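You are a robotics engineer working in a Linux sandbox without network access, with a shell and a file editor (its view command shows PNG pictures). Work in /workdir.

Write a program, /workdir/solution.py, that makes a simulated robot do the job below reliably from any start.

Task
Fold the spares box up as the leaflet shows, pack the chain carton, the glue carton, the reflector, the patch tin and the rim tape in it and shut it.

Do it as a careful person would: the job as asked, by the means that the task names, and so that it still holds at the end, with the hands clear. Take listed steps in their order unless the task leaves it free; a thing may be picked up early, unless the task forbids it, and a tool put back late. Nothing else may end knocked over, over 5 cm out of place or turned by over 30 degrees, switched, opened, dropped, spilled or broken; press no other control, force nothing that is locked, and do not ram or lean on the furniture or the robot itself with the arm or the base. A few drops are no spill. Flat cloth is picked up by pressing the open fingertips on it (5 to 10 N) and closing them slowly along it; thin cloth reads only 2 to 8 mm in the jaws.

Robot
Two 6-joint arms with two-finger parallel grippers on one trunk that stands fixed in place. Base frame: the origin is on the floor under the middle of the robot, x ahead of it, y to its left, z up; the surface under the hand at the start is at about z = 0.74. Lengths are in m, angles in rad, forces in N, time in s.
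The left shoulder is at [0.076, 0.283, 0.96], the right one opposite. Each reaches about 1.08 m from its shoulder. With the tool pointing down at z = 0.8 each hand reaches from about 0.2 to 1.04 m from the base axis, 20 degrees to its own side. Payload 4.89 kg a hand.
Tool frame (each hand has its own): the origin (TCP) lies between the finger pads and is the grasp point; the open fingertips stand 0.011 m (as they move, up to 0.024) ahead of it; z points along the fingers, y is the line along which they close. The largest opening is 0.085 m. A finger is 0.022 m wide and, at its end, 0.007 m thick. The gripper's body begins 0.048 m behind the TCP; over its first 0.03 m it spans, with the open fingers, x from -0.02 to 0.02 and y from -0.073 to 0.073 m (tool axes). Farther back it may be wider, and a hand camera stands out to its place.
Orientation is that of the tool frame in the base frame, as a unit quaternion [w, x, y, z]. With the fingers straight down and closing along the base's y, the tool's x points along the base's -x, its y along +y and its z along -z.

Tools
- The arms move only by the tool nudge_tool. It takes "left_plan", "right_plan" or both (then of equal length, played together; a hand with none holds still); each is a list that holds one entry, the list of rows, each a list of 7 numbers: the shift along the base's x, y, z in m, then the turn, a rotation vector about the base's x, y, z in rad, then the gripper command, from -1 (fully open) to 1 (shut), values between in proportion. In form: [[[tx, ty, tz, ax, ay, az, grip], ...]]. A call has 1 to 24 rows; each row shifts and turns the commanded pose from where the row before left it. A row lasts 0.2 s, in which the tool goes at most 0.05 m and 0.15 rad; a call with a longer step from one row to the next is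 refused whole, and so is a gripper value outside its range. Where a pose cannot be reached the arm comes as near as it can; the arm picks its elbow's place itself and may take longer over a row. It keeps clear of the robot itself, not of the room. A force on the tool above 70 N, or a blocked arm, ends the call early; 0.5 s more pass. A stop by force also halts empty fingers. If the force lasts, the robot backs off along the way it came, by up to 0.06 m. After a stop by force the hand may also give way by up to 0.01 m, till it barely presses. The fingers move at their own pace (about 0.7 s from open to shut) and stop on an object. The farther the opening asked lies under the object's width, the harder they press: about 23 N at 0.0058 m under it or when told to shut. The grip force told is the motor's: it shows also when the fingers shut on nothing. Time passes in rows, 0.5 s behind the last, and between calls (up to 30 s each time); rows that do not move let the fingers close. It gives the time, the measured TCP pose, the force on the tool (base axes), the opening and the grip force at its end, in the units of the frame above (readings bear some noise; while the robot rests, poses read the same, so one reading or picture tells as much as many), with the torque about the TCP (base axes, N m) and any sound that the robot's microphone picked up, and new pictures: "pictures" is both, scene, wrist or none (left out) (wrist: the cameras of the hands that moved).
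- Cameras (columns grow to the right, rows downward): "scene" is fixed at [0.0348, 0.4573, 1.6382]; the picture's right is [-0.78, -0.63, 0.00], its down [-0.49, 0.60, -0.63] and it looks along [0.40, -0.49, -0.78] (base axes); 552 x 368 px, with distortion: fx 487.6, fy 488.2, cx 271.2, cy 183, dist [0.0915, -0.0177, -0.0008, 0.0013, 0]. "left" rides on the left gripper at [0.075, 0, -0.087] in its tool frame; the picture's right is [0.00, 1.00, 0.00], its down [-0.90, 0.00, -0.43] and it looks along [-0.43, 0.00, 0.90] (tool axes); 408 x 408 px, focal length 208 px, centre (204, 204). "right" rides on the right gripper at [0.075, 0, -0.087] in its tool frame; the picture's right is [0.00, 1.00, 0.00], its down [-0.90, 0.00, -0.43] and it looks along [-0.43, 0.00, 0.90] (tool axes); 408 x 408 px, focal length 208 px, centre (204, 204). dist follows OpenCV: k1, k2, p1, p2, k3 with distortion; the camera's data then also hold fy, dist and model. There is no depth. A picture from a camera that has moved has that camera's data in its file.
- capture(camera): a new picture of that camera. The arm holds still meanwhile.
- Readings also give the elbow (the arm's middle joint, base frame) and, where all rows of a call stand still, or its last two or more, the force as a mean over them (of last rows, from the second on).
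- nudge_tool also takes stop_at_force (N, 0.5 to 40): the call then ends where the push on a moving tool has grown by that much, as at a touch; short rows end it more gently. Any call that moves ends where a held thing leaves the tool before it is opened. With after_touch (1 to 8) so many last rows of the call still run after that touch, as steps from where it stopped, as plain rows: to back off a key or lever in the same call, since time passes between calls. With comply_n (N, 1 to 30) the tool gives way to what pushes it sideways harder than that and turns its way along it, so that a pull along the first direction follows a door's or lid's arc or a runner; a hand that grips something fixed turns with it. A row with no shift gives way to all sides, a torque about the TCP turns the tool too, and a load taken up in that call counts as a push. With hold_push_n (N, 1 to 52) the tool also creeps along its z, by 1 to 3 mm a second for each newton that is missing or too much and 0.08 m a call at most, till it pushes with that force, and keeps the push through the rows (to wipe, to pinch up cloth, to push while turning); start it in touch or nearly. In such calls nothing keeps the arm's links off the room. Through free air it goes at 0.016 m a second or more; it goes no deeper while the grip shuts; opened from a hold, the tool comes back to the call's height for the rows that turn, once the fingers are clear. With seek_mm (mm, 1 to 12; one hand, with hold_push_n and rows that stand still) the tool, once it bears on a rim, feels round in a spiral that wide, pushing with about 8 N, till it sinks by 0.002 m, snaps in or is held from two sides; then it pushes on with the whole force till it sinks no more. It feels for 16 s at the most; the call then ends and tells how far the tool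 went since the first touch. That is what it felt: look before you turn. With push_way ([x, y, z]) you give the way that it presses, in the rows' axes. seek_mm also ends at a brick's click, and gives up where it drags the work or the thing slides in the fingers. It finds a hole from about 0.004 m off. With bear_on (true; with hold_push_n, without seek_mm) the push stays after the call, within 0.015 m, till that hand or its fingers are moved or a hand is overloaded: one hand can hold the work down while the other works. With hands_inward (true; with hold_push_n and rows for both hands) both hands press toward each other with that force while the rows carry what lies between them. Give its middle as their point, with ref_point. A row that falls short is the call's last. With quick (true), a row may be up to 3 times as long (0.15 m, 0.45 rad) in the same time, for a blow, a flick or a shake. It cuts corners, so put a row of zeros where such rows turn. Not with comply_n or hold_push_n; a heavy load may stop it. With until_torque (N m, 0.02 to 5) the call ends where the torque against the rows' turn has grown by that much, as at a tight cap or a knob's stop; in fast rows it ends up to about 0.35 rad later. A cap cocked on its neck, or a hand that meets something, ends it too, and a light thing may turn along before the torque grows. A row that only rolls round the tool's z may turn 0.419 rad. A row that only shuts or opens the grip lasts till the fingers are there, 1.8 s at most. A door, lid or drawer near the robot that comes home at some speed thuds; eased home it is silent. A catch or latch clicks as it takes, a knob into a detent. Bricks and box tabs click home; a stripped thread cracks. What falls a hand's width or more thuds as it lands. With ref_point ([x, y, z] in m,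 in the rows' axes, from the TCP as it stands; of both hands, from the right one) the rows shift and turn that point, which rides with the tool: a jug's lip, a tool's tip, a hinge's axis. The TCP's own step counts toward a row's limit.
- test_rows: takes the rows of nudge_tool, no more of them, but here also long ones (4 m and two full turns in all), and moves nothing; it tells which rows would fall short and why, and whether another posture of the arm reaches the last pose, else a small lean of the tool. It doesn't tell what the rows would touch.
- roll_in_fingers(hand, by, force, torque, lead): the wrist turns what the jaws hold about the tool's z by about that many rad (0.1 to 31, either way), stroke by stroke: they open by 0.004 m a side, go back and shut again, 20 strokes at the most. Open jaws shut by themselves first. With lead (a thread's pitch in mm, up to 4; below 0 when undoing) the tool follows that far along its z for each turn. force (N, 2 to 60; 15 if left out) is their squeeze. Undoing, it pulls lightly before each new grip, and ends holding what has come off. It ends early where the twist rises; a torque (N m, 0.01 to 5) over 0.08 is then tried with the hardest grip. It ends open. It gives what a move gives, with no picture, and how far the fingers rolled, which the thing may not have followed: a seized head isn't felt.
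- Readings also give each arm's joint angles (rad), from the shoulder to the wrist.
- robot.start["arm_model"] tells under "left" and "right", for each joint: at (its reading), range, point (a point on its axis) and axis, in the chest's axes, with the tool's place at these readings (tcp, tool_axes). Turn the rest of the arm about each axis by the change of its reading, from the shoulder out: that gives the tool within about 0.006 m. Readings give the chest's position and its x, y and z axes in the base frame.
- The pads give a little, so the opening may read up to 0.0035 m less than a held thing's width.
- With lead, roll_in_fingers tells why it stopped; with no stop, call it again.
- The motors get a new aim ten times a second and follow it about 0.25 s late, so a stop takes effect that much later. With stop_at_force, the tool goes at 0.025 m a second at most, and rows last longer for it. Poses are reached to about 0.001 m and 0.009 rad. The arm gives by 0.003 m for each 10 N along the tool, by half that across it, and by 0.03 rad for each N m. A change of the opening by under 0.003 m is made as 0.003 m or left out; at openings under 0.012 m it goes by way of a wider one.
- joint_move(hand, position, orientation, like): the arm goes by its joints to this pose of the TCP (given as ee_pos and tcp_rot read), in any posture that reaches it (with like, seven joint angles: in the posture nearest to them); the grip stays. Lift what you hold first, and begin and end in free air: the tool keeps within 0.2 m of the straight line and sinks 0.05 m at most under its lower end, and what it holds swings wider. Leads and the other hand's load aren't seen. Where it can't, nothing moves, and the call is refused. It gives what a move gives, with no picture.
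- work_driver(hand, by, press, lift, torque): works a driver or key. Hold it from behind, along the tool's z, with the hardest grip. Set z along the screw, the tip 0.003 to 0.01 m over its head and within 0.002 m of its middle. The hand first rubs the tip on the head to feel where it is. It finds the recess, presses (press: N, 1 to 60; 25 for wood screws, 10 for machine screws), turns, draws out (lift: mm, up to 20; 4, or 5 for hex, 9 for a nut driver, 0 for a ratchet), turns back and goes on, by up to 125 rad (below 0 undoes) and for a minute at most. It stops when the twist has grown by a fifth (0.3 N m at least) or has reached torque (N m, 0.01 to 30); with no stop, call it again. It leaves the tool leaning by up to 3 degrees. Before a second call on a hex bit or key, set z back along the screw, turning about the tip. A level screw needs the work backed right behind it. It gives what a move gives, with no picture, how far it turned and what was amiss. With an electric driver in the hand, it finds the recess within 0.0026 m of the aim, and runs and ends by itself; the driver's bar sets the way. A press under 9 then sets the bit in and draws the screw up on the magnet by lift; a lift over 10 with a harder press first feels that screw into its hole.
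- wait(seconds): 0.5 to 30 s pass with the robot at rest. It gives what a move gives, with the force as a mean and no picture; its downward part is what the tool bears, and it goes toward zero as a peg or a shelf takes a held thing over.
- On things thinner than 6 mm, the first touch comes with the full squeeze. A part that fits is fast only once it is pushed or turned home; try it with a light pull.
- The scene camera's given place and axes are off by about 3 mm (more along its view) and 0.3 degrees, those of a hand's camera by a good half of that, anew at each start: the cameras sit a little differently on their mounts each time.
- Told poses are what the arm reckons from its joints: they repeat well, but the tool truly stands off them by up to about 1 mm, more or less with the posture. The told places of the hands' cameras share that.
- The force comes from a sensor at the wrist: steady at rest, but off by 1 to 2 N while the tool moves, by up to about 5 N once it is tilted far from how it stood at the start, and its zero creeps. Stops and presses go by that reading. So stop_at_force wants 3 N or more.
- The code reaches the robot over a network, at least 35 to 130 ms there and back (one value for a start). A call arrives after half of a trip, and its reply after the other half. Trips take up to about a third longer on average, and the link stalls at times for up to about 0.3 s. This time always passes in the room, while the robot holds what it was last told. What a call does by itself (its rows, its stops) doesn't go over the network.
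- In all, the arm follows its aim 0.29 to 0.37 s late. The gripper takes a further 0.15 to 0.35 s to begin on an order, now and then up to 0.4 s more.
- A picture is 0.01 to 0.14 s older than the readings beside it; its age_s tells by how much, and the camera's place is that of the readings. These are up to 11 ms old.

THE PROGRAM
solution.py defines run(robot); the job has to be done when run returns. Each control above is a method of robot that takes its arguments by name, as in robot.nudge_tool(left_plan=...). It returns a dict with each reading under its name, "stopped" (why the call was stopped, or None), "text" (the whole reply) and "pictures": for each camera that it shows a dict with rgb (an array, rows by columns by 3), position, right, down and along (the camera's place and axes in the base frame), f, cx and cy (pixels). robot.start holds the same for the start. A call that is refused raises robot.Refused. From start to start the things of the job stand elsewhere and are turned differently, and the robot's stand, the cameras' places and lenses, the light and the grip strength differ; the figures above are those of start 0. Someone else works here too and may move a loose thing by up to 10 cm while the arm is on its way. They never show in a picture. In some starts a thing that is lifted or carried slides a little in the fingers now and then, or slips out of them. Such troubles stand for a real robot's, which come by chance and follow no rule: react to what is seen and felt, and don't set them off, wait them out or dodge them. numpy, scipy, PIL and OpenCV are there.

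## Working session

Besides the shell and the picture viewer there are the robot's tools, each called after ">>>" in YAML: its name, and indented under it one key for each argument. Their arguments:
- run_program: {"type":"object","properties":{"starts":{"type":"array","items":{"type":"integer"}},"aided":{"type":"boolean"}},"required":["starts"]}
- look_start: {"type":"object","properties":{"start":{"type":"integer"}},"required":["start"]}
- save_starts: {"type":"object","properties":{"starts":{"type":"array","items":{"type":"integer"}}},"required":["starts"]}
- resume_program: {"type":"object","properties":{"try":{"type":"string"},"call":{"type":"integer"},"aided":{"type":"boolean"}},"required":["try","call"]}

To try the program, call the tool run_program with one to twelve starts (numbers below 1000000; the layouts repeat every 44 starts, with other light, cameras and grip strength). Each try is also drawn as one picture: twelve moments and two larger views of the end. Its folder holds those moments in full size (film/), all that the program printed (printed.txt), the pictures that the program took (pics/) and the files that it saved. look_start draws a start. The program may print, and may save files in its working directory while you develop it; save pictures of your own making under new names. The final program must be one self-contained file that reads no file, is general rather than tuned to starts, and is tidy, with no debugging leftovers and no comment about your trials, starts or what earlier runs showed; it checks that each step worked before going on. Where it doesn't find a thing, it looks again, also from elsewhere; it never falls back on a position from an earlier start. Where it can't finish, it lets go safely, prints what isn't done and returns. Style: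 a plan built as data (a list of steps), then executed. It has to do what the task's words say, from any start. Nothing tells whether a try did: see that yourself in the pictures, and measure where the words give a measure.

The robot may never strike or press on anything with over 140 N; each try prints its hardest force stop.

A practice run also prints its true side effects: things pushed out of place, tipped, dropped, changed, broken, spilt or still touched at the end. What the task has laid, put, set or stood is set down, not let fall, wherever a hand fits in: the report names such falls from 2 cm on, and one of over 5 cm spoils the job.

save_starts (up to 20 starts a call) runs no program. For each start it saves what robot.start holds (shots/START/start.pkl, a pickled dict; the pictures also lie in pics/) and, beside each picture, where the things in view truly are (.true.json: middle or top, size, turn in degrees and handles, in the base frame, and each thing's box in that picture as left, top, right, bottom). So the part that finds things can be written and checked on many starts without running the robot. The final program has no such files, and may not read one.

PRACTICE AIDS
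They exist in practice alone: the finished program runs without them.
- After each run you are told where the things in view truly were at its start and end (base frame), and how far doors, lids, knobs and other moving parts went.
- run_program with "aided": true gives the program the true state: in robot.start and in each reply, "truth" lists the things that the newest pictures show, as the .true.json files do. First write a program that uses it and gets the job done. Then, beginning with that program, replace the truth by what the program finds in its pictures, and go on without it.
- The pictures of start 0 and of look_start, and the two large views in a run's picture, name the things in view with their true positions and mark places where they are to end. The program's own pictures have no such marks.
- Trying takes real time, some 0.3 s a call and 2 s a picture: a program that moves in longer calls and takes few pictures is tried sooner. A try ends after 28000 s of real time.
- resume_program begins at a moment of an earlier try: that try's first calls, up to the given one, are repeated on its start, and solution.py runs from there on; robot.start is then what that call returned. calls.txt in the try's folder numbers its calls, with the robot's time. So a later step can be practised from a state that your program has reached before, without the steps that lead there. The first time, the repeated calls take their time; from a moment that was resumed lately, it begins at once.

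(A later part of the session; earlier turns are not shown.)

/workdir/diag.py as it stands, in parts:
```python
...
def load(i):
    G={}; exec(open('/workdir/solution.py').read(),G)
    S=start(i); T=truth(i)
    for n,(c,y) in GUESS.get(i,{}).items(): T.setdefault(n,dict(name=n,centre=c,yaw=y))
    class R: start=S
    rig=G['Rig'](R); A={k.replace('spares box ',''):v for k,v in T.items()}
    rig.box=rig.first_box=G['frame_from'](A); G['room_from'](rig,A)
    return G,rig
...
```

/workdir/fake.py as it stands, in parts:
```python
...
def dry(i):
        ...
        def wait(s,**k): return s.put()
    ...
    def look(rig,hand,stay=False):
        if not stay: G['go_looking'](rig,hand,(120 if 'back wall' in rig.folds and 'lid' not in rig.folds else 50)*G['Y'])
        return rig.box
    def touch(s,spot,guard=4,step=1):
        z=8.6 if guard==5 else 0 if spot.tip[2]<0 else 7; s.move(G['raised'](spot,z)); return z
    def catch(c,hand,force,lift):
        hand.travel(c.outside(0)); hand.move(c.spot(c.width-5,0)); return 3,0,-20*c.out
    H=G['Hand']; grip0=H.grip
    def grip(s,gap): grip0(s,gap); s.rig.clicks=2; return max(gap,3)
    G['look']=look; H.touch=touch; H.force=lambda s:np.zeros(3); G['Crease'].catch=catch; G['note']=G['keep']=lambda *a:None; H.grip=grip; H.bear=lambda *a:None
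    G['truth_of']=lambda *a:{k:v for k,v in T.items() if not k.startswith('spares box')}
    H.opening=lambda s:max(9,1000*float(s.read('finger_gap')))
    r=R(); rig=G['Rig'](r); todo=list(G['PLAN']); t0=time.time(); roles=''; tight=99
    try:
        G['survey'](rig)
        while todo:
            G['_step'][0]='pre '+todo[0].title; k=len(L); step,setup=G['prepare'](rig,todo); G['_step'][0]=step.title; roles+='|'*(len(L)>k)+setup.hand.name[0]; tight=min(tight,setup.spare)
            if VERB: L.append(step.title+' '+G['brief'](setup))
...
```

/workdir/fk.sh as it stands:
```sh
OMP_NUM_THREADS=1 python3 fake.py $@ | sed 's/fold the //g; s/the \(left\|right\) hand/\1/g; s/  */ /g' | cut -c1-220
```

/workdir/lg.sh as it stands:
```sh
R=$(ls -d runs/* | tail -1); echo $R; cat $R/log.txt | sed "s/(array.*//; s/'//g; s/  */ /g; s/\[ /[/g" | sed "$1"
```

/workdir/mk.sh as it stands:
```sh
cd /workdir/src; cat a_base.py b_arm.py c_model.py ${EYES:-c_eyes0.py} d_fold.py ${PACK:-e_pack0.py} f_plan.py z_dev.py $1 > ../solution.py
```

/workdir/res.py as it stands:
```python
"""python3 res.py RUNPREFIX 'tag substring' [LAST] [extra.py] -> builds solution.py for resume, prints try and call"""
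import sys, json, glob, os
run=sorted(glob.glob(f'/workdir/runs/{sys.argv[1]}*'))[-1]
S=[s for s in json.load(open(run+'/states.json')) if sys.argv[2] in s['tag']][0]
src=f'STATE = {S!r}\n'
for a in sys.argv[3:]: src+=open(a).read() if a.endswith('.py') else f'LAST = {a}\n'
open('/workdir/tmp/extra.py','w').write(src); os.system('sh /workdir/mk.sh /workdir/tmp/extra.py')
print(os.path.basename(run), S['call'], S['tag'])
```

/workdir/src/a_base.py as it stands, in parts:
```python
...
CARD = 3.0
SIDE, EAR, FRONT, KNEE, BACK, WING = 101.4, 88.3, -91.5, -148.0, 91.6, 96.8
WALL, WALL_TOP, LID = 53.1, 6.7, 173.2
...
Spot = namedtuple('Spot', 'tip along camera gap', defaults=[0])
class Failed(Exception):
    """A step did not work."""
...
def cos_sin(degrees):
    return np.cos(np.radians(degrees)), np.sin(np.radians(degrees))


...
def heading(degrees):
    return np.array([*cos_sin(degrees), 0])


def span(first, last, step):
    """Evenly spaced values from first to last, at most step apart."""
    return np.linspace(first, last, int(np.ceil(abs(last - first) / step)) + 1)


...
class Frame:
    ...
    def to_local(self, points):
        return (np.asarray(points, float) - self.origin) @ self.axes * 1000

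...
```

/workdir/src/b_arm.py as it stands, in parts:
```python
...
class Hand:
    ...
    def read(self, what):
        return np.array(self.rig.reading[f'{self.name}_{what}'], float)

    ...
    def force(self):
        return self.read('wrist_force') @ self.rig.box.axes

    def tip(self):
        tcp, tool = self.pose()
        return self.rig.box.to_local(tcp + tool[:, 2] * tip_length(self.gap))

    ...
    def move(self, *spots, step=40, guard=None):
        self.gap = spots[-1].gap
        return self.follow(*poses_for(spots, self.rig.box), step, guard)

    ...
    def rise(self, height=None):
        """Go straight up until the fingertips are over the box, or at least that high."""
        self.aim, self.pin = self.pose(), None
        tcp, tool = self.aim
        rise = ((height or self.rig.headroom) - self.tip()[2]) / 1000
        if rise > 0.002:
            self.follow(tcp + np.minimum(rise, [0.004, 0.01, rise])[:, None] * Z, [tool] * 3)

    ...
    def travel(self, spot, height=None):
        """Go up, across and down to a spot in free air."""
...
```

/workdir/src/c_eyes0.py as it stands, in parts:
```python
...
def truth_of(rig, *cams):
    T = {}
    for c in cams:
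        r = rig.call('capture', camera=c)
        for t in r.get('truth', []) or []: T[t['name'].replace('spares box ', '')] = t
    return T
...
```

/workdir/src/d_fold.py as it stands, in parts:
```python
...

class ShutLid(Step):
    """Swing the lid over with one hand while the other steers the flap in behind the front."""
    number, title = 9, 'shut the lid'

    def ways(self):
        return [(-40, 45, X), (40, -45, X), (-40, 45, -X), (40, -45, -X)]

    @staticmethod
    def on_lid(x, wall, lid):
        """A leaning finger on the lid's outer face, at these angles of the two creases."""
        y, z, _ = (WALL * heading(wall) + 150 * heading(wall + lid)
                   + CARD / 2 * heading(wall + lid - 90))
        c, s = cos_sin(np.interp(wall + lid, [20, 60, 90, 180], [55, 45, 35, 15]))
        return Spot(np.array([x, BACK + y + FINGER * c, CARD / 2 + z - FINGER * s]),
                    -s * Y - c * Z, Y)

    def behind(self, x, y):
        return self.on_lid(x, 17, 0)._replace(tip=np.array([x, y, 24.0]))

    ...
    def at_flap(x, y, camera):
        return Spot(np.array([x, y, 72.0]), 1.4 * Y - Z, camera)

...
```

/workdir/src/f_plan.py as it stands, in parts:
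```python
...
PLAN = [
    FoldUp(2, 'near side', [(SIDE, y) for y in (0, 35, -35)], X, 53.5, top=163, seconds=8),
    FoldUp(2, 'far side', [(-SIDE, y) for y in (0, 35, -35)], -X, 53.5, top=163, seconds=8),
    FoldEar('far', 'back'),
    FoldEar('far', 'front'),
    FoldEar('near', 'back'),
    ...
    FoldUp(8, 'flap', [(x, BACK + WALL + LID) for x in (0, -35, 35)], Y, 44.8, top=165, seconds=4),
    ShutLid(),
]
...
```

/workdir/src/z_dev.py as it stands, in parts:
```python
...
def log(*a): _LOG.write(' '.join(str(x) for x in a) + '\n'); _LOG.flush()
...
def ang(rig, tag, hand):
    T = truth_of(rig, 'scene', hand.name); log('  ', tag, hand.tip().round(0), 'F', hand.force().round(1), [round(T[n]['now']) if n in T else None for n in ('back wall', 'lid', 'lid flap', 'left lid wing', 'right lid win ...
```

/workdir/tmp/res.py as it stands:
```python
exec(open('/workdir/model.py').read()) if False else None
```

```bash
cd /workdir; python3 - <<'E'
p='src/d_fold.py'; s=open(p).read()
a=s.index("class ShutLid")
s=s[:a]+'''class LiftLid(Step):
    """Swing the lid up by a wing and back, so that it stays high enough to get under it."""
    number, title = 8.5, 'lift the lid'

    def ways(self):
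        return list(product((WING, -WING), (1, -1)))

    @staticmethod
    def on_wing(x, camera, angle, gap=0, height=22):
        y, z, _ = WALL * heading(0.85 * angle) + 90 * heading(angle) + height * heading(angle + 90)
        c, s = cos_sin(angle - 42)
        return Spot(np.array([x, BACK + y, CARD / 2 + z]), s * Y - c * Z, camera * (c * Y + s * Z), gap)

    def spots(self, *way):
        return [self.on_wing(*way, 0, 30, 70), *(self.on_wing(*way, angle) for angle in (0, 45, 88)),
                self.on_wing(*way, 22, 30, 70)]

    def do(self, rig, hand, *way):
        look(rig, hand)
        hand.travel(self.on_wing(*way, 0, 30, 70))
        hand.move(self.on_wing(*way, 0, 30), step=10)
        if not 1.5 < hand.grip(0) < 6:
            raise Failed('the wing is not between the fingers')
        ang(rig, 'grip', hand)
        hand.move(*(self.on_wing(*way, angle) for angle in span(3, 88, 4)), step=12)
        rig.wait(2)
        ang(rig, 'top', hand)
        hand.move(*(self.on_wing(*way, angle) for angle in span(88, 22, 4)), step=12)
        hand.grip(30)
        hand.move(self.on_wing(*way, 22, 30, 70), step=15)
        ang(rig, 'off', hand)
        rig.folds.update({'back wall': 11, 'lid': 9})


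'''+s[a:]
s=s.replace("""        return [(-40, 45, X), (40, -45, X), (-40, 45, -X), (40, -45, -X)]""","""        return [(x, -1.2 * x, camera) for x in (-45, 45) for camera in (X, -X)]""")
s=s.replace("""                    -s * Y - c * Z, Y)""","""                    -s * Y - c * Z, -Y)""").replace("np.array([x, y, 24.0])","np.array([x, y, 12.0])")
open(p,'w').write(s)
p='src/f_plan.py'; s=open(p).read()
s=s.replace("    ShutLid(),","    LiftLid(),\n    ShutLid(),")
open(p,'w').write(s)
E
sh mk.sh; sed -i "s/G\['note'\]=G\['keep'\]=/G['note']=G['keep']=G['ang']=/" fake.py; time timeout 570 sh fk.sh | sed 's/room -2[23]@pack the [a-z]* [a-z]*//' | grep -E "FAIL|@" 
```

```text
5 rlrll|rllrrrrrrrr|rrr n360 4s sp7 arm -17@pack the rim tape r do>travel>cross  l [0 0] 8;l [0 0] -16
7 rllll|lllrrrrrrr|rrrr n365 6s sp4 arm -39@pack the chain carton r do>travel>cross  l [-60 0] 0;r [-15 75] 0
38 rrrlr|lllrrrrrrrr|rrr n363 4s sp2 arm -57@pack the rim tape r do>travel>cross  l [-45 -0] 0;l [0 0] 8
real	1m40.903s
user	3m17.540s
sys	0m1.040s
```

```bash
cd /workdir; python3 - <<'E'
import json
S=json.load(open('runs/040_start31/states.json'))
for s in S: s['todo']=s['todo']+['lift the lid']
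json.dump(S,open('runs/040_start31/states.json','w'))
E
python3 res.py 040 'pre shut'
```

```text
040_start31 433 pre shut the lid
```

>>> resume_program:
  try: "040_start31"
  call: 433
  aided: true

```text
start 31: the program ran to its end; ended at 1077 s after 66 calls; force stops 0; side effects: none; picture: runs/041_start31/film.png
truly, at the start (base frame, m): spares box middle [0.499, -0.082, 0.741], turned -175.0 degrees; chain carton middle [0.712, 0.32, 0.76], turned -58.0 degrees; spares box inside top [0.499, -0.084, 0.743], turned -175.0 degrees; glue carton middle [0.652, 0.283, 0.759], turned -65.0 degrees; reflector middle [0.574, 0.293, 0.758], turned -56.0 degrees; patch tin middle [0.6, 0.208, 0.758], turned -51.0 degrees; rim tape middle [0.511, 0.245, 0.757], turned -61.0 degrees; spares box left side middle [0.627, -0.072, 0.741], turned to 0.0 degrees (shut 90.0, open 0.0); spares board middle [0.613, 0.266, 0.744], turned -61.0 degrees; spares box back wall middle [0.509, -0.2, 0.741], turned to -0.0 degrees (shut 90.0, open 0.0); spares box left back ear middle [0.636, -0.189, 0.741], turned to 0.0 degrees (shut 90.0, open 0.0); spares box front wall middle [0.49, 0.036, 0.741], turned to -0.0 degrees (shut 90.0, open 0.0); spares box left front ear middle [0.618, 0.045, 0.741], turned to -0.0 degrees (shut 90.0, open 0.0); box leaflet middle [0.825, -0.149, 0.873], turned -84.0 degrees; spares box wall top middle [0.487, 0.066, 0.741], turned to -0.0 degrees (shut 90.0, open 0.0); spares box right side middle [0.372, -0.092, 0.741], turned to 0.0 degrees (shut 90.0, open 0.0)
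truly, at the end (base frame, m): spares box middle [0.502, -0.083, 0.741], turned -174.0 degrees; spares box inside top [0.502, -0.085, 0.743], turned -174.0 degrees; spares box lid middle [0.505, -0.113, 0.847], turned to 60.0 degrees (shut 90.0, open 0.0); spares box lid flap middle [0.496, -0.033, 0.881], turned to 94.2 degrees (shut 90.0, open 0.0); spares box right lid wing middle [0.407, -0.108, 0.833], turned to 90.1 degrees (shut 90.0, open 0.0); spares box right back ear middle [0.44, -0.179, 0.768], turned to 89.1 degrees (shut 90.0, open 0.0); spares box back wall middle [0.512, -0.177, 0.768], turned to 82.3 degrees (shut 90.0, open 0.0); spares box right side middle [0.401, -0.094, 0.768], turned to 89.6 degrees (shut 90.0, open 0.0); spares box left back ear middle [0.584, -0.163, 0.768], turned to 89.1 degrees (shut 90.0, open 0.0); spares box wall top middle [0.492, 0.005, 0.795], turned to 85.5 degrees (shut 90.0, open 0.0); spares box left side middle [0.603, -0.072, 0.768], turned to 89.5 degrees (shut 90.0, open 0.0); spares box inner wall middle [0.492, 0.001, 0.769], turned to 93.7 degrees (shut 90.0, open 0.0); spares box front wall middle [0.492, 0.008, 0.768], turned to 89.5 degrees (shut 90.0, open 0.0); box leaflet middle [0.825, -0.149, 0.873], turned -84.0 degrees
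truly, parts that move: spares box left side turns from 90 (shut) to 0 (open) degrees: 0 at the start, 0 to 89.5 on the way, 89.5 at the end; spares box back wall turns from 90 (shut) to 0 (open) degrees: -0 at the start, -0.1 to 90.5 on the way, 82.3 at the end; spares box left back ear turns from 90 (shut) to 0 (open) degrees: 0 at the start, 0 to 90.8 on the way, 89.1 at the end; spares box front wall turns from 90 (shut) to 0 (open) degrees: -0 at the start, -0 to 89.5 on the way, 89.5 at the end; spares box left front ear turns from 90 (shut) to 0 (open) degrees: -0 at the start, -0 to 89.6 on the way, 89.6 at the end; spares box wall top turns from 90 (shut) to 0 (open) degrees: -0 at the start, -0 to 86.2 on the way, 85.5 at the end; spares box right side turns from 90 (shut) to 0 (open) degrees: 0 at the start, 0 to 89.6 on the way, 89.6 at the end; spares box inner wall turns from 90 (shut) to 0 (open) degrees: 93 at the start, 93 to 93.7 on the way, 93.7 at the end
```

```bash
cd /workdir; sh lg.sh
```

```text
runs/041_start31
> lift the lid r sp90 calls 433 438
 look r [0.5 -0.083 3.243] rbe=92 rs=89 lbe=91 wt=86 ls=89 iw=94 rfe=90 fw=90
 grip [97. 235. 24.] F [-0.3 0.7 -2.6] [0, 4, 95, 90, 90]
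 top [96. 87. 143.] F [-1.6 1.8 1.3] [69, 22, 95, None, 90]
 off [97. 199. 117.] F [-0.6 0.8 -1.4] [15, 8, 95, 90, 90]
 done F [-1. 1. -1.] rlw=90 l=8 lf=95 bw=15 llw=90
> shut the lid r sp56 calls 459 460
 look r [0.501 -0.082 3.241] 
 under [-45. 292. 51.] F [-0.7 1.7 -3.4] [None, 8, 95, 90, 90]
 lid73 [-45. -41. 97.] F [-0.4 1.4 -0.4] [90, 73, 95, 90, 90]
 guided [-45. -41. 97.] F [-0.2 2. -0.2] [90, 73, 103, 90, 90]
 lid80 [-45. -44. 80.] F [0. 2.5 2.8] [90, 80, 108, 90, 90]
 lid92 [-45. -48. 54.] F [-0.5 -0.3 1.1] [90, 92, 94, 90, 90]
 look r [0.502 -0.083 3.25 ] l=60 bw=82
 done F [-1. -0. 0.] 
FINISHED t 1077 calls 499 rbe=92 rs=89 lbe=91 wt=86 ls=89 iw=94 rfe=90 fw=90 rlw=90 l=60 lf=95 bw=82 llw=90
```

```bash
cd /workdir; cat runs/033_start31/log.txt | cut -c1-170 | tail -22; tail -25 runs/033_start31/solution.py | cut -c1-200; tail -12 runs/033_start31/calls.txt | tr '\n' ';'
```

```text
(90, np.float64(70.0)) r tip [ -0.1 -37.1 106. ] cmd [  0.  -37.9 105.8] F [-0.7  1.   0.3]
   ANG {'lf': 97.7, 'l': 69.2, 'wt': 85.7, 'iw': 93.6, 'fw': 89.5, 'llw': 87.4, 'rlw': 87.4, 'ls': 89.0, 'rs': 89.0} (array([-0., -0.]), -176.0, 0)
(90, 74) r tip [ -0.3 -40.1  97.2] cmd [ -0.  -41.2  96.2] F [0.2 0.2 0.3]
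   ANG {'lf': 97.7, 'l': 73.0, 'wt': 85.6, 'iw': 93.6, 'fw': 89.5, 'llw': 87.5, 'rlw': 87.5, 'ls': 89.0, 'rs': 89.0} (array([-0., -0.]), -176.0, 0)
(90, 77) r tip [ -0.4 -42.1  89.7] cmd [  0.  -43.3  88.8] F [-0.3  0.5  1. ]
   ANG {'lf': 97.7, 'l': 76.1, 'wt': 85.6, 'iw': 93.6, 'fw': 89.5, 'llw': 87.6, 'rlw': 87.6, 'ls': 89.0, 'rs': 89.0} (array([-0., -0.]), -176.0, 0)
(90, 80) r tip [ -0.3 -43.9  82. ] cmd [ -0.  -44.9  81.4] F [-0.8  0.3 -0.1]
   ANG {'lf': 97.7, 'l': 79.1, 'wt': 85.6, 'iw': 93.6, 'fw': 89.5, 'llw': 87.6, 'rlw': 87.6, 'ls': 89.0, 'rs': 89.0} (array([-0., -0.]), -176.0, 0)
(90, 84) r tip [ -0.4 -45.4  71.7] cmd [ -0.  -46.4  71.3] F [-0.4  0.4  0.1]
   ANG {'lf': 97.7, 'l': 83.2, 'wt': 85.6, 'iw': 93.6, 'fw': 89.5, 'llw': 87.7, 'rlw': 87.7, 'ls': 89.0, 'rs': 89.0} (array([-0., -0.]), -176.0, 0)
(90, 88) r tip [ -0.3 -46.1  61.6] cmd [ -0.  -47.3  61.2] F [-1.4  0.6  0.8]
   ANG {'wt': 85.6, 'lf': 97.7, 'l': 87.3, 'iw': 93.6, 'fw': 89.5, 'llw': 87.9, 'rlw': 87.9, 'ls': 89.1, 'rs': 89.1} (array([-0., -0.]), -176.0, 0)
(90, 90) r tip [ -0.1 -46.4  57. ] cmd [  0.  -47.4  56.1] F [-0.5  0.2  0.8]
   ANG {'wt': 85.6, 'l': 89.1, 'lf': 97.7, 'iw': 93.6, 'fw': 89.5, 'llw': 87.9, 'rlw': 87.9, 'ls': 89.2, 'rs': 89.2} (array([-0., -0.]), -176.0, 0)
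(90, 91) r tip [ -0.4 -46.1  54.4] cmd [  0.  -47.4  53.5] F [-0.4  0.3  1.9]
   ANG {'wt': 85.6, 'l': 90.2, 'lf': 97.4, 'iw': 93.6, 'fw': 89.5, 'llw': 88.0, 'rlw': 88.0, 'ls': 89.3, 'rs': 89.3} (array([-0., -0.]), -176.0, 0)
   ANG {'wt': 85.6, 'l': 90.3, 'iw': 93.6, 'fw': 89.5, 'llw': 88.0, 'rlw': 88.0, 'ls': 89.3, 'rs': 89.3} (array([-0., -0.]), -176.0, 0)
   ANG {'wt': 85.6, 'l': 90.3, 'iw': 93.6, 'fw': 89.5, 'llw': 88.0, 'rlw': 88.0, 'ls': 89.3, 'rs': 89.3} (array([-0., -0.]), -176.0, 0)
   ANG {'wt': 85.6, 'l': 90.3, 'iw': 93.6, 'fw': 89.5, 'llw': 88.0, 'rlw': 88.0, 'ls': 89.3, 'rs': 89.3} (array([-0., -0.]), -176.0, 0)
   ANG {'wt': 85.6, 'l': 90.3, 'iw': 93.6, 'fw': 89.5, 'llw': 88.0, 'rlw': 88.0, 'ls': 89.3, 'rs': 89.3} (array([-0., -0.]), -176.0, 0)
   ANG {'wt': 85.6, 'l': 90.3, 'lf': 97.3, 'iw': 93.6, 'fw': 89.5, 'llw': 88.0, 'rlw': 88.0, 'ls': 89.3, 'rs': 89.3, 'bw': 90.4} (array([-0., -0.]), -176.0, 0)
   ANG {'wt': 85.6, 'l': 90.3, 'lf': 97.3, 'iw': 93.6, 'fw': 89.5, 'llw': 88.0, 'rlw': 88.0, 'ls': 89.3, 'rs': 89.3, 'bw': 90.4} (array([-0., -0.]), -176.0, 0)
        if x[0]<0: x=-x
        d.travel(h,[c[0],c[1],14],DN,x,gap=(w+18)/1000,via=110)
        d.gap[h]=w/1000; d.go(h,[c[0],c[1],14],DN,x); d.wait(); f0=d.F(h); d.gap[h]=(w-7)/1000; d.go(h,[c[0],c[1],14],DN,x); d.wait()
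        d.go(h,[c[0],c[1],110],DN,x); d.wait(1); print(n,d.last[h+'_finger_gap'],d.last[h+'_gripper_force'],(d.F(h)-f0).round(2))
        d.travel(h,[*P,14],DN,xt,via=110)
        d.go(h,[*P,4],DN,xt,step=0.002,stop_at_force=4); d.show('set',h); d.sync(h); z=d.tip(h)[2]
        d.go(h,[*P,z+0.5],DN,xt,gap=(w+7)/1000); d.wait(); d.go(h,[*P,110],DN,xt)
        d.note(d.r.capture(camera=h)); t=d.T[n]; print(d.L(t['centre']).round(1),t['yaw']); d.angs(h)
        d.travel(h,[-120,-330,200],DN,[1,0,0],via=200,gap=0.06)
def main(robot,d):
    d.setbox(('scene','left','right'))
    h='right'
    d.travel('left',[0,-300,170],[0,0.8,-1],[0,1,0],via=170,gap=0)
    p,z,x=lidpose(17,0,150,8)
    d.travel(h,[0,350,32],z,x,via=200,gap=0)
    d.go(h,p,z,x,step=0.01); d.angs(h,'left')
    def S(seq,step=0.012): d.path(h,[d.tp(h,*lidpose(a,b,150)) for a,b in seq],step=step); d.show(seq[-1],h); d.angs(h,'left')
    S([(a*0.92,a*0.08) for a in np.linspace(20,95,20)])
    S([(90,b) for b in np.linspace(12,50,10)])
    S([(90,b) for b in np.linspace(53,70,6)])
    for b in(74,77,80,84,88,90,91): S([(90,b)],0.004)
    d.wait(3)
    p,z,x=lidpose(90,90,150)
    for dz in(5,15,30,60,120): d.go(h,np.array(p)+[0,0,dz],z,x,step=0.004); d.angs(h,'left')
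    d.wait(10); d.angs(h,'left','scene')
571 817.4 s capture;572 817.5 s capture;573 819.9 s nudge_tool;574 820.0 s capture;575 820.1 s capture;576 823.9 s nudge_tool;577 824.0 s capture;578 824.2 s capture;579 834.8 s wait;580 834.9 s capture;581 835.0 s capture;582 835.2 s capture;
```

```bash
cd /workdir; cat > tmp/x1.py <<'E'
def full(rig, tag, hand):
    T = truth_of(rig, 'scene', 'left', 'right'); log('  ', tag, hand.tip().round(0), 'F', hand.force().round(1), [round(T[n]['now'], 1) if n in T else None for n in ('back wall', 'lid', 'lid flap', 'left lid wing', 'right lid wing', 'left side', 'right back ear')])
def do(self, rig, hand, x, guide, camera):
    hand.other.travel(self.at_flap(guide, -150, camera))
    hand.travel(self.behind(x, 350))
    hand.move(self.behind(x, 310), self.on_lid(x, 17, 0), step=8)
    hand.move(*(self.on_lid(x, 0.92 * angle, 0.08 * angle) for angle in span(20, 97, 4)), *(self.on_lid(x, 90, lid) for lid in span(10, 73, 4)), step=12)
    for top, secs in ((90.5, 2), (90.5, 25), (93, 10), (96, 10)):
        hand.move(self.on_lid(x, 90, 80), self.on_lid(x, 90, 86), self.on_lid(x, 90, top), step=3); rig.wait(secs); full(rig, f'top {top}', hand)
        for l in (89, 86, 80, 70):
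            hand.move(self.on_lid(x, 90, l), step=2); rig.wait(1)
            if l in (86, 70): full(rig, l, hand)
    raise Failed('x')
ShutLid.do = do
E
python3 res.py 041 'do shut' tmp/x1.py
```

```text
041_start31 460 do shut the lid
```

>>> resume_program:
  try: "041_start31"
  call: 460
  aided: true

```text
start 31: the program ran to its end; ended at 1040 s after 11 calls; force stops 1, the hardest at 75 N; side effects: spares box lid is still touched; picture: runs/042_start31/film.png
truly, at the start (base frame, m): spares box middle [0.499, -0.082, 0.741], turned -175.0 degrees; chain carton middle [0.712, 0.32, 0.76], turned -58.0 degrees; spares box inside top [0.499, -0.084, 0.743], turned -175.0 degrees; glue carton middle [0.652, 0.283, 0.759], turned -65.0 degrees; reflector middle [0.574, 0.293, 0.758], turned -56.0 degrees; patch tin middle [0.6, 0.208, 0.758], turned -51.0 degrees; rim tape middle [0.511, 0.245, 0.757], turned -61.0 degrees; spares box left side middle [0.627, -0.072, 0.741], turned to 0.0 degrees (shut 90.0, open 0.0); spares board middle [0.613, 0.266, 0.744], turned -61.0 degrees; spares box back wall middle [0.509, -0.2, 0.741], turned to -0.0 degrees (shut 90.0, open 0.0); spares box left back ear middle [0.636, -0.189, 0.741], turned to 0.0 degrees (shut 90.0, open 0.0); spares box front wall middle [0.49, 0.036, 0.741], turned to -0.0 degrees (shut 90.0, open 0.0); spares box left front ear middle [0.618, 0.045, 0.741], turned to -0.0 degrees (shut 90.0, open 0.0); box leaflet middle [0.825, -0.149, 0.873], turned -84.0 degrees; spares box wall top middle [0.487, 0.066, 0.741], turned to -0.0 degrees (shut 90.0, open 0.0); spares box right side middle [0.372, -0.092, 0.741], turned to 0.0 degrees (shut 90.0, open 0.0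)
truly, at the end (base frame, m): spares box middle [0.501, -0.082, 0.741], turned -174.0 degrees; spares box lid middle [0.502, -0.089, 0.816], turned to 75.0 degrees (shut 90.0, open 0.0); spares box lid flap middle [0.493, -0.002, 0.816], turned to 94.7 degrees (shut 90.0, open 0.0); spares box left lid wing middle [0.598, -0.071, 0.797], turned to 90.0 degrees (shut 90.0, open 0.0); spares box wall top middle [0.492, 0.006, 0.794], turned to 93.6 degrees (shut 90.0, open 0.0); spares box left side middle [0.603, -0.071, 0.768], turned to 89.6 degrees (shut 90.0, open 0.0); spares box inner wall middle [0.493, 0.002, 0.768], turned to 85.6 degrees (shut 90.0, open 0.0); spares box front wall middle [0.492, 0.01, 0.768], turned to 89.5 degrees (shut 90.0, open 0.0); spares box right lid wing middle [0.405, -0.09, 0.797], turned to 90.1 degrees (shut 90.0, open 0.0); spares box back wall middle [0.511, -0.173, 0.768], turned to 90.5 degrees (shut 90.0, open 0.0); spares box right side middle [0.4, -0.092, 0.768], turned to 89.7 degrees (shut 90.0, open 0.0); spares board middle [0.613, 0.267, 0.744], turned -61.0 degrees; box leaflet middle [0.825, -0.149, 0.873], turned -84.0 degrees
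truly, parts that move: spares box left side turns from 90 (shut) to 0 (open) degrees: 0 at the start, 0 to 89.6 on the way, 89.6 at the end; spares box back wall turns from 90 (shut) to 0 (open) degrees: -0 at the start, -0.1 to 90.5 on the way, 90.5 at the end; spares box left back ear turns from 90 (shut) to 0 (open) degrees: 0 at the start, 0 to 90.6 on the way, 90.6 at the end; spares box front wall turns from 90 (shut) to 0 (open) degrees: -0 at the start, -0 to 89.5 on the way, 89.5 at the end; spares box left front ear turns from 90 (shut) to 0 (open) degrees: -0 at the start, -0 to -0 on the way, -0 at the end; spares box wall top turns from 90 (shut) to 0 (open) degrees: -0 at the start, -0 to 93.6 on the way, 93.6 at the end; spares box right side turns from 90 (shut) to 0 (open) degrees: 0 at the start, 0 to 89.7 on the way, 89.7 at the end; spares box lid turns from 90 (shut) to 0 (open) degrees: 0.1 at the start, 0.1 to 75 on the way, 75 at the end
```

```bash
cd /workdir; sh lg.sh
```

```text
runs/042_start31
> shut the lid r sp56 calls 460 460
 ! stop stopped in row 15 (right hand): the force on the tool passed its limit at 75 N (the readings are from after the stop); the commanded pose is now the m
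FAILED the right hand was stopped: stopped in row 15 (right hand): the force on the tool passed its limit at 75 N (the readings are from after the stop); the commanded pose is now the measured one
```

```bash
cd /workdir; python3 - <<'E'
s=open('tmp/x1.py').read()
s=s.replace("    for top, secs in ((90.5, 2), (90.5, 25), (93, 10), (96, 10)):\n","""    for top, secs in ((90.5, 2), (90.5, 28), (93, 10), (97, 10)):
        hand.other.move(self.at_flap(guide, -100, camera)); hand.other.move(self.at_flap(guide, -80, camera), step=4)
        hand.move(self.on_lid(x, 90, 80), step=3, guard=15); hand.other.move(self.at_flap(guide, -150, camera))
""").replace("self.on_lid(x, 90, top), step=3)","self.on_lid(x, 90, top), step=3, guard=15)").replace("(89, 86, 80, 70)","(89, 86, 80, 72)").replace("in (86, 70)","in (86, 72)")
open('tmp/x1.py','w').write(s)
E
python3 res.py 041 'do shut' tmp/x1.py
```

```text
041_start31 460 do shut the lid
```

>>> resume_program:
  try: "041_start31"
  call: 460
  aided: true

```text
start 31: the program ran to its end; ended at 1190 s after 102 calls; force stops 0; side effects: spares box lid is still touched; picture: runs/043_start31/film.png
truly, at the start (base frame, m): spares box middle [0.499, -0.082, 0.741], turned -175.0 degrees; chain carton middle [0.712, 0.32, 0.76], turned -58.0 degrees; spares box inside top [0.499, -0.084, 0.743], turned -175.0 degrees; glue carton middle [0.652, 0.283, 0.759], turned -65.0 degrees; reflector middle [0.574, 0.293, 0.758], turned -56.0 degrees; patch tin middle [0.6, 0.208, 0.758], turned -51.0 degrees; rim tape middle [0.511, 0.245, 0.757], turned -61.0 degrees; spares box left side middle [0.627, -0.072, 0.741], turned to 0.0 degrees (shut 90.0, open 0.0); spares board middle [0.613, 0.266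, 0.744], turned -61.0 degrees; spares box back wall middle [0.509, -0.2, 0.741], turned to -0.0 degrees (shut 90.0, open 0.0); spares box left back ear middle [0.636, -0.189, 0.741], turned to 0.0 degrees (shut 90.0, open 0.0); spares box front wall middle [0.49, 0.036, 0.741], turned to -0.0 degrees (shut 90.0, open 0.0); spares box left front ear middle [0.618, 0.045, 0.741], turned to -0.0 degrees (shut 90.0, open 0.0); box leaflet middle [0.825, -0.149, 0.873], turned -84.0 degrees; spares box wall top middle [0.487, 0.066, 0.741], turned to -0.0 degrees (shut 90.0, open 0.0); spares box right side middle [0.372, -0.092, 0.741], turned to 0.0 degrees (shut 90.0, open 0.0)
truly, at the end (base frame, m): spares box middle [0.503, -0.084, 0.741], turned -173.0 degrees; chain carton middle [0.459, -0.061, 0.754], turned -83.0 degrees; glue carton middle [0.546, -0.086, 0.753], turned 8.0 degrees; reflector middle [0.539, -0.037, 0.752], turned -83.0 degrees; patch tin middle [0.471, -0.14, 0.752], turned -83.0 degrees; spares box lid flap middle [0.493, -0.009, 0.824], turned to 93.4 degrees (shut 90.0, open 0.0); spares box lid middle [0.504, -0.096, 0.82], turned to 76.8 degrees (shut 90.0, open 0.0); spares box left lid wing middle [0.599, -0.075, 0.801], turned to 89.7 degrees (shut 90.0, open 0.0); spares box wall top middle [0.492, 0.004, 0.795], turned to 85.2 degrees (shut 90.0, open 0.0); spares box front wall middle [0.491, 0.007, 0.768], turned to 89.5 degrees (shut 90.0, open 0.0); spares box left side middle [0.604, -0.071, 0.768], turned to 89.6 degrees (shut 90.0, open 0.0); spares box inner wall middle [0.492, 0.0, 0.769], turned to 94.0 degrees (shut 90.0, open 0.0); spares box right lid wing middle [0.407, -0.099, 0.801], turned to 90.0 degrees (shut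 90.0, open 0.0); spares box back wall middle [0.515, -0.177, 0.768], turned to 86.0 degrees (shut 90.0, open 0.0); spares box right side middle [0.402, -0.097, 0.768], turned to 89.6 degrees (shut 90.0, open 0.0); spares box right back ear middle [0.442, -0.181, 0.768], turned to 89.4 degrees (shut 90.0, open 0.0)
truly, parts that move: spares box left side turns from 90 (shut) to 0 (open) degrees: 0 at the start, 0 to 89.6 on the way, 89.6 at the end; spares box back wall turns from 90 (shut) to 0 (open) degrees: -0 at the start, -0 to 90.5 on the way, 86 at the end; spares box left back ear turns from 90 (shut) to 0 (open) degrees: 0 at the start, 0 to 90.5 on the way, 90.2 at the end; spares box front wall turns from 90 (shut) to 0 (open) degrees: -0 at the start, -0 to 89.5 on the way, 89.5 at the end; spares box left front ear turns from 90 (shut) to 0 (open) degrees: -0 at the start, -0 to -0 on the way, -0 at the end; spares box wall top turns from 90 (shut) to 0 (open) degrees: -0 at the start, -0 to 85.6 on the way, 85.2 at the end; spares box right side turns from 90 (shut) to 0 (open) degrees: 0 at the start, 0 to 89.6 on the way, 89.6 at the end; spares box right lid wing turns from 90 (shut) to 0 (open) degrees: 90.1 at the start, 90 to 90.1 on the way, 90 at the end
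```

```bash
cd /workdir; sh lg.sh
```

```text
runs/043_start31
> shut the lid r sp56 calls 460 460
 top 90.5 [-45. -47. 53.] F [0.2 1.3 4.8] [90.5, 91.8, 94.6, 90.0, 90.1, 89.5, None]
 86 [-45. -47. 63.] F [-0.5 0.4 -0.3] [89.7, 88.6, 94.6, 90.0, 90.1, 89.5, None]
 72 [-46. -40. 98.] F [-0.5 0.2 -1.5] [86.0, 76.8, 94.6, 90.0, 90.1, 89.5, 89.4]
 top 90.5 [-46. -48. 53.] F [0.1 0.6 4.8] [88.7, 93.5, 94.0, 89.9, 90.0, 89.6, 89.6]
 86 [-46. -47. 63.] F [-0.2 0.5 -1.3] [87.5, 90.7, 94.0, 89.9, 90.0, 89.6, None]
 72 [-46. -41. 98.] F [-0. 0.9 -1.6] [86.0, 76.9, 94.0, 89.9, 90.0, 89.6, 89.4]
 top 93 [-46. -48. 54.] F [-0.5 0.2 0.1] [88.2, 94.0, 93.5, 89.8, 90.0, 89.6, 90.1]
 86 [-45. -47. 63.] F [-0.9 -0.1 -0.6] [87.5, 90.9, 93.4, 89.8, 90.0, 89.6, None]
 72 [-45. -40. 98.] F [-0.1 0.1 -1.6] [86.0, 76.8, 93.4, 89.8, 90.0, 89.6, 89.4]
 top 97 [-45. -47. 54.] F [-1.1 -0.3 1.3] [88.1, 94.1, 93.4, 89.7, 90.0, 89.6, 89.5]
 86 [-44. -46. 63.] F [0.1 0.5 -1.5] [87.5, 90.8, 93.4, 89.7, 90.0, 89.6, None]
 72 [-45. -39. 98.] F [-0.7 0.8 -1.6] [86.0, 76.8, 93.4, 89.7, 90.0, 89.6, 89.4]
FAILED x
```

```bash
cd /workdir
cat > tmp/x1.py <<'E'
def full(rig, tag, hand):
    T = truth_of(rig, 'scene', 'left', 'right'); log('  ', tag, hand.tip().round(0), 'F', hand.force().round(1), [round(T[n]['now'], 1) if n in T else None for n in ('back wall', 'lid', 'lid flap', 'left lid wing', 'right lid wing', 'left side', 'right side')])
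def do(self, rig, hand, x, guide, camera):
    hand.other.travel(self.at_flap(guide, -150, camera))
    hand.travel(self.behind(x, 350))
    hand.move(self.behind(x, 310), self.on_lid(x, 17, 0), step=8)
    hand.move(*(self.on_lid(x, 0.92 * angle, 0.08 * angle) for angle in span(20, 97, 4)), *(self.on_lid(x, 90, lid) for lid in span(10, 25, 4)), step=12); full(rig, 25, hand)
    for l in (38, 50, 72):
        if hand.move(self.on_lid(x, 90, l - 11), self.on_lid(x, 90, l - 5), self.on_lid(x, 90, l), step=5, guard=15): log('guard')
        full(rig, l, hand)
    hand.other.move(self.at_flap(guide, -100, camera)); hand.other.move(self.at_flap(guide, -80, camera), step=4)
    hand.move(self.on_lid(x, 90, 80), step=3, guard=15); hand.other.move(self.at_flap(guide, -150, camera))
    hand.move(self.on_lid(x, 90, 86), self.on_lid(x, 90, 91), step=3, guard=15); rig.wait(5); full(rig, 'top', hand)
    hand.move(self.on_lid(x, 90, 86), step=2); hand.rise(); full(rig, 'off', hand); rig.wait(30); rig.wait(30); full(rig, 'later', hand)
    raise Failed('x')
ShutLid.do = do
for s in PLAN:
    if 'wing' in s.title: s.top = WTOP
E
echo "WTOP=145" > tmp/x0.py; python3 res.py 040 'do fold the far wing' tmp/x0.py tmp/x1.py
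```

```text
040_start31 362 do fold the far wing up
```

>>> resume_program:
  try: "040_start31"
  call: 362
  aided: true

```text
start 31: the program ran to its end; ended at 1174 s after 161 calls; force stops 0; side effects: spares box lid is still touched; picture: runs/044_start31/film.png
truly, at the start (base frame, m): spares box middle [0.499, -0.082, 0.741], turned -175.0 degrees; chain carton middle [0.712, 0.32, 0.76], turned -58.0 degrees; spares box inside top [0.499, -0.084, 0.743], turned -175.0 degrees; glue carton middle [0.652, 0.283, 0.759], turned -65.0 degrees; reflector middle [0.574, 0.293, 0.758], turned -56.0 degrees; patch tin middle [0.6, 0.208, 0.758], turned -51.0 degrees; rim tape middle [0.511, 0.245, 0.757], turned -61.0 degrees; spares box left side middle [0.627, -0.072, 0.741], turned to 0.0 degrees (shut 90.0, open 0.0); spares board middle [0.613, 0.266, 0.744], turned -61.0 degrees; spares box back wall middle [0.509, -0.2, 0.741], turned to -0.0 degrees (shut 90.0, open 0.0); spares box left back ear middle [0.636, -0.189, 0.741], turned to 0.0 degrees (shut 90.0, open 0.0); spares box front wall middle [0.49, 0.036, 0.741], turned to -0.0 degrees (shut 90.0, open 0.0); spares box left front ear middle [0.618, 0.045, 0.741], turned to -0.0 degrees (shut 90.0, open 0.0); box leaflet middle [0.825, -0.149, 0.873], turned -84.0 degrees; spares box wall top middle [0.487, 0.066, 0.741], turned to -0.0 degrees (shut 90.0, open 0.0); spares box right side middle [0.372, -0.092, 0.741], turned to 0.0 degrees (shut 90.0, open 0.0)
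truly, at the end (base frame, m): spares box middle [0.46, 0.027, 0.741], turned -150.0 degrees; chain carton middle [0.414, 0.028, 0.754], turned -61.0 degrees; spares box inside top [0.461, 0.025, 0.743], turned -150.0 degrees; glue carton middle [0.505, 0.036, 0.753], turned 28.0 degrees; reflector middle [0.48, 0.078, 0.752], turned -60.0 degrees; patch tin middle [0.453, -0.042, 0.752], turned -63.0 degrees; spares box wall top middle [0.416, 0.104, 0.795], turned to 85.3 degrees (shut 90.0, open 0.0); spares box lid middle [0.501, -0.045, 0.878], turned to 25.3 degrees (shut 90.0, open 0.0); spares box inner wall middle [0.418, 0.1, 0.769], turned to 93.9 degrees (shut 90.0, open 0.0); spares box front wall middle [0.415, 0.107, 0.768], turned to 89.5 degrees (shut 90.0, open 0.0); spares box lid flap middle [0.481, -0.009, 0.955], turned to 94.6 degrees (shut 90.0, open 0.0); spares box left lid wing middle [0.579, 0.023, 0.876], turned to 76.8 degrees (shut 90.0, open 0.0); spares box left front ear middle [0.48, 0.139, 0.769], turned to 89.6 degrees (shut 90.0, open 0.0); spares box right side middle [0.371, -0.024, 0.768], turned to 89.0 degrees (shut 90.0, open 0.0); spares box left side middle [0.549, 0.077, 0.768], turned to 89.0 degrees (shut 90.0, open 0.0); spares box right lid wing middle [0.404, -0.076, 0.876], turned to 82.8 degrees (shut 90.0, open 0.0)
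truly, parts that move: spares box left side turns from 90 (shut) to 0 (open) degrees: 0 at the start, 0 to 89 on the way, 89 at the end; spares box back wall turns from 90 (shut) to 0 (open) degrees: -0 at the start, -0.1 to 90.7 on the way, 90.7 at the end; spares box left back ear turns from 90 (shut) to 0 (open) degrees: 0 at the start, 0 to 94.5 on the way, 91 at the end; spares box front wall turns from 90 (shut) to 0 (open) degrees: -0 at the start, -0 to 89.5 on the way, 89.5 at the end; spares box left front ear turns from 90 (shut) to 0 (open) degrees: -0 at the start, -0 to 89.9 on the way, 89.6 at the end; spares box wall top turns from 90 (shut) to 0 (open) degrees: -0 at the start, -0 to 86.2 on the way, 85.3 at the end; spares box right side turns from 90 (shut) to 0 (open) degrees: 0 at the start, 0 to 89 on the way, 89 at the end; spares box inner wall turns from 90 (shut) to 0 (open) degrees: 93 at the start, 93 to 93.9 on the way, 93.9 at the end
```

```bash
cd /workdir; sh lg.sh '/look/d;/lift [0-9]/d'
```

```text
runs/044_start31
> far wing up r sp3 pin[25 230]/-90 calls 362 380
 done F [-1. 0. -0.] llw=81 iw=93 wt=86 fw=90
> near wing up r sp31 pin[-25 205]/-150 calls 399 416
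 done F [-1. -0. -0.] rlw=83
> flap up r sp30 pin[-25 205]/-150 calls 433 433
 done F [-0. 0. -1.] lf=95
> lift the lid r sp90 calls 452 457
 grip [97. 236. 23.] F [-0.5 0.1 -2.7] [0, 4, 95, 81, 90]
 top [96. 88. 143.] F [-0.9 1.3 1.2] [69, 22, 95, None, 89]
 off [97. 200. 117.] F [-0.5 0.1 -2.1] [15, 8, 95, 81, 83]
 done F [-0. 0. -2.] l=8 bw=15
> shut the lid r sp56 calls 478 479
 25 [-45. 39. 185.] F [-0.8 1.1 -1.4] [87.7, 28.4, 94.7, 80.6, 82.8, 89.0, 89.0]
 38 [-45. 10. 169.] F [-0.3 1. -1.1] [90.5, 37.6, 94.7, 80.6, 82.8, 89.0, 89.0]
guard
 50 [-45. -2. 158.] F [-0.2 0.7 -1.4] [90.5, 38.2, 94.7, 79.6, 82.9, 88.9, 89.0]
guard
 72 [-46. -11. 147.] F [-0.1 0.4 -1.3] [90.5, 37.4, 94.7, 78.9, 82.9, 88.9, 89.0]
 top [-45. -16. 133.] F [0.5 0.9 -1.7] [90.5, 37.6, 94.7, 77.9, 82.9, 88.9, 89.0]
 off [-43. -45. 152.] F [-0.6 1.1 -2.2] [None, 25.3, 94.6, 76.8, 82.8, 88.9, 89.0]
 later [-44. -45. 152.] F [-0.8 1. -1.9] [None, 25.3, 94.6, 76.8, 82.8, 89.0, 89.0]
FAILED x
```

```bash
cd /workdir
cat > tmp/x1.py <<'E'
def full(rig, tag, hand):
    T = truth_of(rig, 'scene', 'left', 'right'); log('  ', tag, hand.tip().round(0), 'F', hand.force().round(1), [round(T[n]['now'], 1) if n in T else None for n in ('back wall', 'lid', 'lid flap', 'left lid wing', 'right lid wing')], rig.box.to_local(T['spares box']['centre']).round(1)[:2] if 'spares box' in T else '')
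def at_flap(x, y, camera): return Spot(np.array([x, y, np.interp(y, [-105, -82], [77, 67])]), 1.4 * Y - Z, camera)
def do(self, rig, hand, x, guide, camera):
    hand.other.travel(at_flap(guide, -150, camera))
    hand.travel(self.behind(x, 350))
    hand.move(self.behind(x, 310), self.on_lid(x, 17, 0), step=8)
    hand.move(*(self.on_lid(x, 0.92 * angle, 0.08 * angle) for angle in span(20, 97, 4)), *(self.on_lid(x, 90, lid) for lid in span(10, 30, 4)), step=12)
    if hand.move(*(self.on_lid(x, 90, l) for l in span(33, 72, 4)), step=5, guard=8): log('guard')
    full(rig, 72, hand.other)
    hand.other.move(at_flap(guide, -110, camera)); hand.other.move(*(at_flap(guide, y, camera) for y in (-105, -92, -80)), step=4); full(rig, 'guided', hand.other)
    if hand.move(self.on_lid(x, 90, 78), step=3, guard=8): log('guard')
    full(rig, 78, hand.other); hand.other.move(at_flap(guide, -150, camera)); full(rig, 'left', hand)
    hand.move(self.on_lid(x, 90, 86), self.on_lid(x, 90, 91), step=3, guard=10); rig.wait(5); full(rig, 'top', hand)
    hand.move(self.on_lid(x, 90, 86), step=2); hand.rise(); full(rig, 'off', hand); rig.wait(30); rig.wait(30); full(rig, 'later', hand)
    raise Failed('x')
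ShutLid.do = do
for s in PLAN:
    if 'wing' in s.title: s.top = WTOP
    if 'flap' in s.title: s.top = FTOP
E
echo "FTOP=125; WTOP=0" > tmp/x0.py; python3 res.py 040 'do fold the flap' tmp/x0.py tmp/x1.py
```

```text
040_start31 414 do fold the flap up
```

>>> resume_program:
  try: "040_start31"
  call: 414
  aided: true

```text
start 31: the program ran to its end; ended at 1122 s after 88 calls; force stops 0; side effects: none; picture: runs/045_start31/film.png
truly, at the start (base frame, m): spares box middle [0.499, -0.082, 0.741], turned -175.0 degrees; chain carton middle [0.712, 0.32, 0.76], turned -58.0 degrees; spares box inside top [0.499, -0.084, 0.743], turned -175.0 degrees; glue carton middle [0.652, 0.283, 0.759], turned -65.0 degrees; reflector middle [0.574, 0.293, 0.758], turned -56.0 degrees; patch tin middle [0.6, 0.208, 0.758], turned -51.0 degrees; rim tape middle [0.511, 0.245, 0.757], turned -61.0 degrees; spares box left side middle [0.627, -0.072, 0.741], turned to 0.0 degrees (shut 90.0, open 0.0); spares board middle [0.613, 0.266, 0.744], turned -61.0 degrees; spares box back wall middle [0.509, -0.2, 0.741], turned to -0.0 degrees (shut 90.0, open 0.0); spares box left back ear middle [0.636, -0.189, 0.741], turned to 0.0 degrees (shut 90.0, open 0.0); spares box front wall middle [0.49, 0.036, 0.741], turned to -0.0 degrees (shut 90.0, open 0.0); spares box left front ear middle [0.618, 0.045, 0.741], turned to -0.0 degrees (shut 90.0, open 0.0); box leaflet middle [0.825, -0.149, 0.873], turned -84.0 degrees; spares box wall top middle [0.487, 0.066, 0.741], turned to -0.0 degrees (shut 90.0, open 0.0); spares box right side middle [0.372, -0.092, 0.741], turned to 0.0 degrees (shut 90.0, open 0.0)
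truly, at the end (base frame, m): spares box wall top middle [0.493, 0.004, 0.795], turned to 85.5 degrees (shut 90.0, open 0.0); spares box front wall middle [0.493, 0.008, 0.768], turned to 89.5 degrees (shut 90.0, open 0.0); spares box inner wall middle [0.494, 0.001, 0.769], turned to 93.7 degrees (shut 90.0, open 0.0); spares box lid flap middle [0.494, -0.004, 0.766], turned to 85.4 degrees (shut 90.0, open 0.0); spares box lid middle [0.503, -0.091, 0.791], turned to 94.4 degrees (shut 90.0, open 0.0); spares box left lid wing middle [0.599, -0.078, 0.77], turned to 89.7 degrees (shut 90.0, open 0.0); spares box left side middle [0.603, -0.073, 0.768], turned to 89.7 degrees (shut 90.0, open 0.0); spares box right side middle [0.401, -0.094, 0.768], turned to 89.7 degrees (shut 90.0, open 0.0); spares box right lid wing middle [0.406, -0.098, 0.77], turned to 89.8 degrees (shut 90.0, open 0.0); spares box back wall middle [0.512, -0.176, 0.768], turned to 87.8 degrees (shut 90.0, open 0.0); spares board middle [0.613, 0.267, 0.744], turned -61.0 degrees; box leaflet middle [0.825, -0.149, 0.873], turned -84.0 degrees
truly, parts that move: spares box left side turns from 90 (shut) to 0 (open) degrees: 0 at the start, 0 to 89.7 on the way, 89.7 at the end; spares box back wall turns from 90 (shut) to 0 (open) degrees: -0 at the start, -0.1 to 90.5 on the way, 87.8 at the end; spares box left back ear turns from 90 (shut) to 0 (open) degrees: 0 at the start, 0 to 90.7 on the way, 90.5 at the end; spares box front wall turns from 90 (shut) to 0 (open) degrees: -0 at the start, -0 to 89.5 on the way, 89.5 at the end; spares box left front ear turns from 90 (shut) to 0 (open) degrees: -0 at the start, -0 to -0 on the way, -0 at the end; spares box wall top turns from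 90 (shut) to 0 (open) degrees: -0 at the start, -0 to 85.9 on the way, 85.5 at the end; spares box right side turns from 90 (shut) to 0 (open) degrees: 0 at the start, 0 to 89.7 on the way, 89.7 at the end; spares box lid turns from 90 (shut) to 0 (open) degrees: 0 at the start, 0 to 94.4 on the way, 94.4 at the end
```

```bash
cd /workdir; sh lg.sh '/look/d;/lift [0-9]/d'
```

```text
runs/045_start31
> flap up r sp39 pin[-25 205]/-150 calls 414 414
 done F [-0. 0. -0.] llw=90 lf=70 lbe=91 rlw=93 rbe=92 ls=89 rs=89 iw=94
> lift the lid r sp90 calls 433 438
 grip [97. 235. 25.] F [0.4 0.8 -3. ] [0, 3, 70, 90, 90]
 top [96. 87. 144.] F [-0.7 1.6 1.2] [68, 22, 70, 90, 90]
 off [96. 199. 118.] F [0.2 0.6 -2.4] [14, 7, 70, 90, 90]
 done F [0. 1. -2.] rlw=90 l=7 bw=14
> shut the lid r sp56 calls 459 460
 72 [54. -150. 77.] F [2.8 -2.5 2.9] [90.5, 71.7, 70.1, 90.0, 89.8] [-2. 0.2]
 guided [54. -81. 67.] F [1.3 -4. 2.6] [86.0, 76.6, 95.3, 90.0, 89.8] [-2. 0.2]
 78 [54. -81. 67.] F [3. -3.3 2.5] [86.7, 82.5, 92.2, 89.7, 89.8] [-1.9 1.2]
 left [-45. -44. 84.] F [-0.5 1.3 0.5] [86.7, 82.5, 92.2, 89.7, 89.8] [-1.9 1.2]
 top [-45. -47. 53.] F [0.9 -0.1 7.5] [87.8, 94.4, 85.4, 89.7, 89.8] [-1.9 1.2]
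 off [-45. -48. 160.] F [0. 1.4 -1.8] [87.8, 94.4, 85.4, 89.7, 89.8] 
 later [-45. -48. 160.] F [0.1 1. -2.1] [87.8, 94.4, 85.4, 89.7, 89.8] 
FAILED x
```

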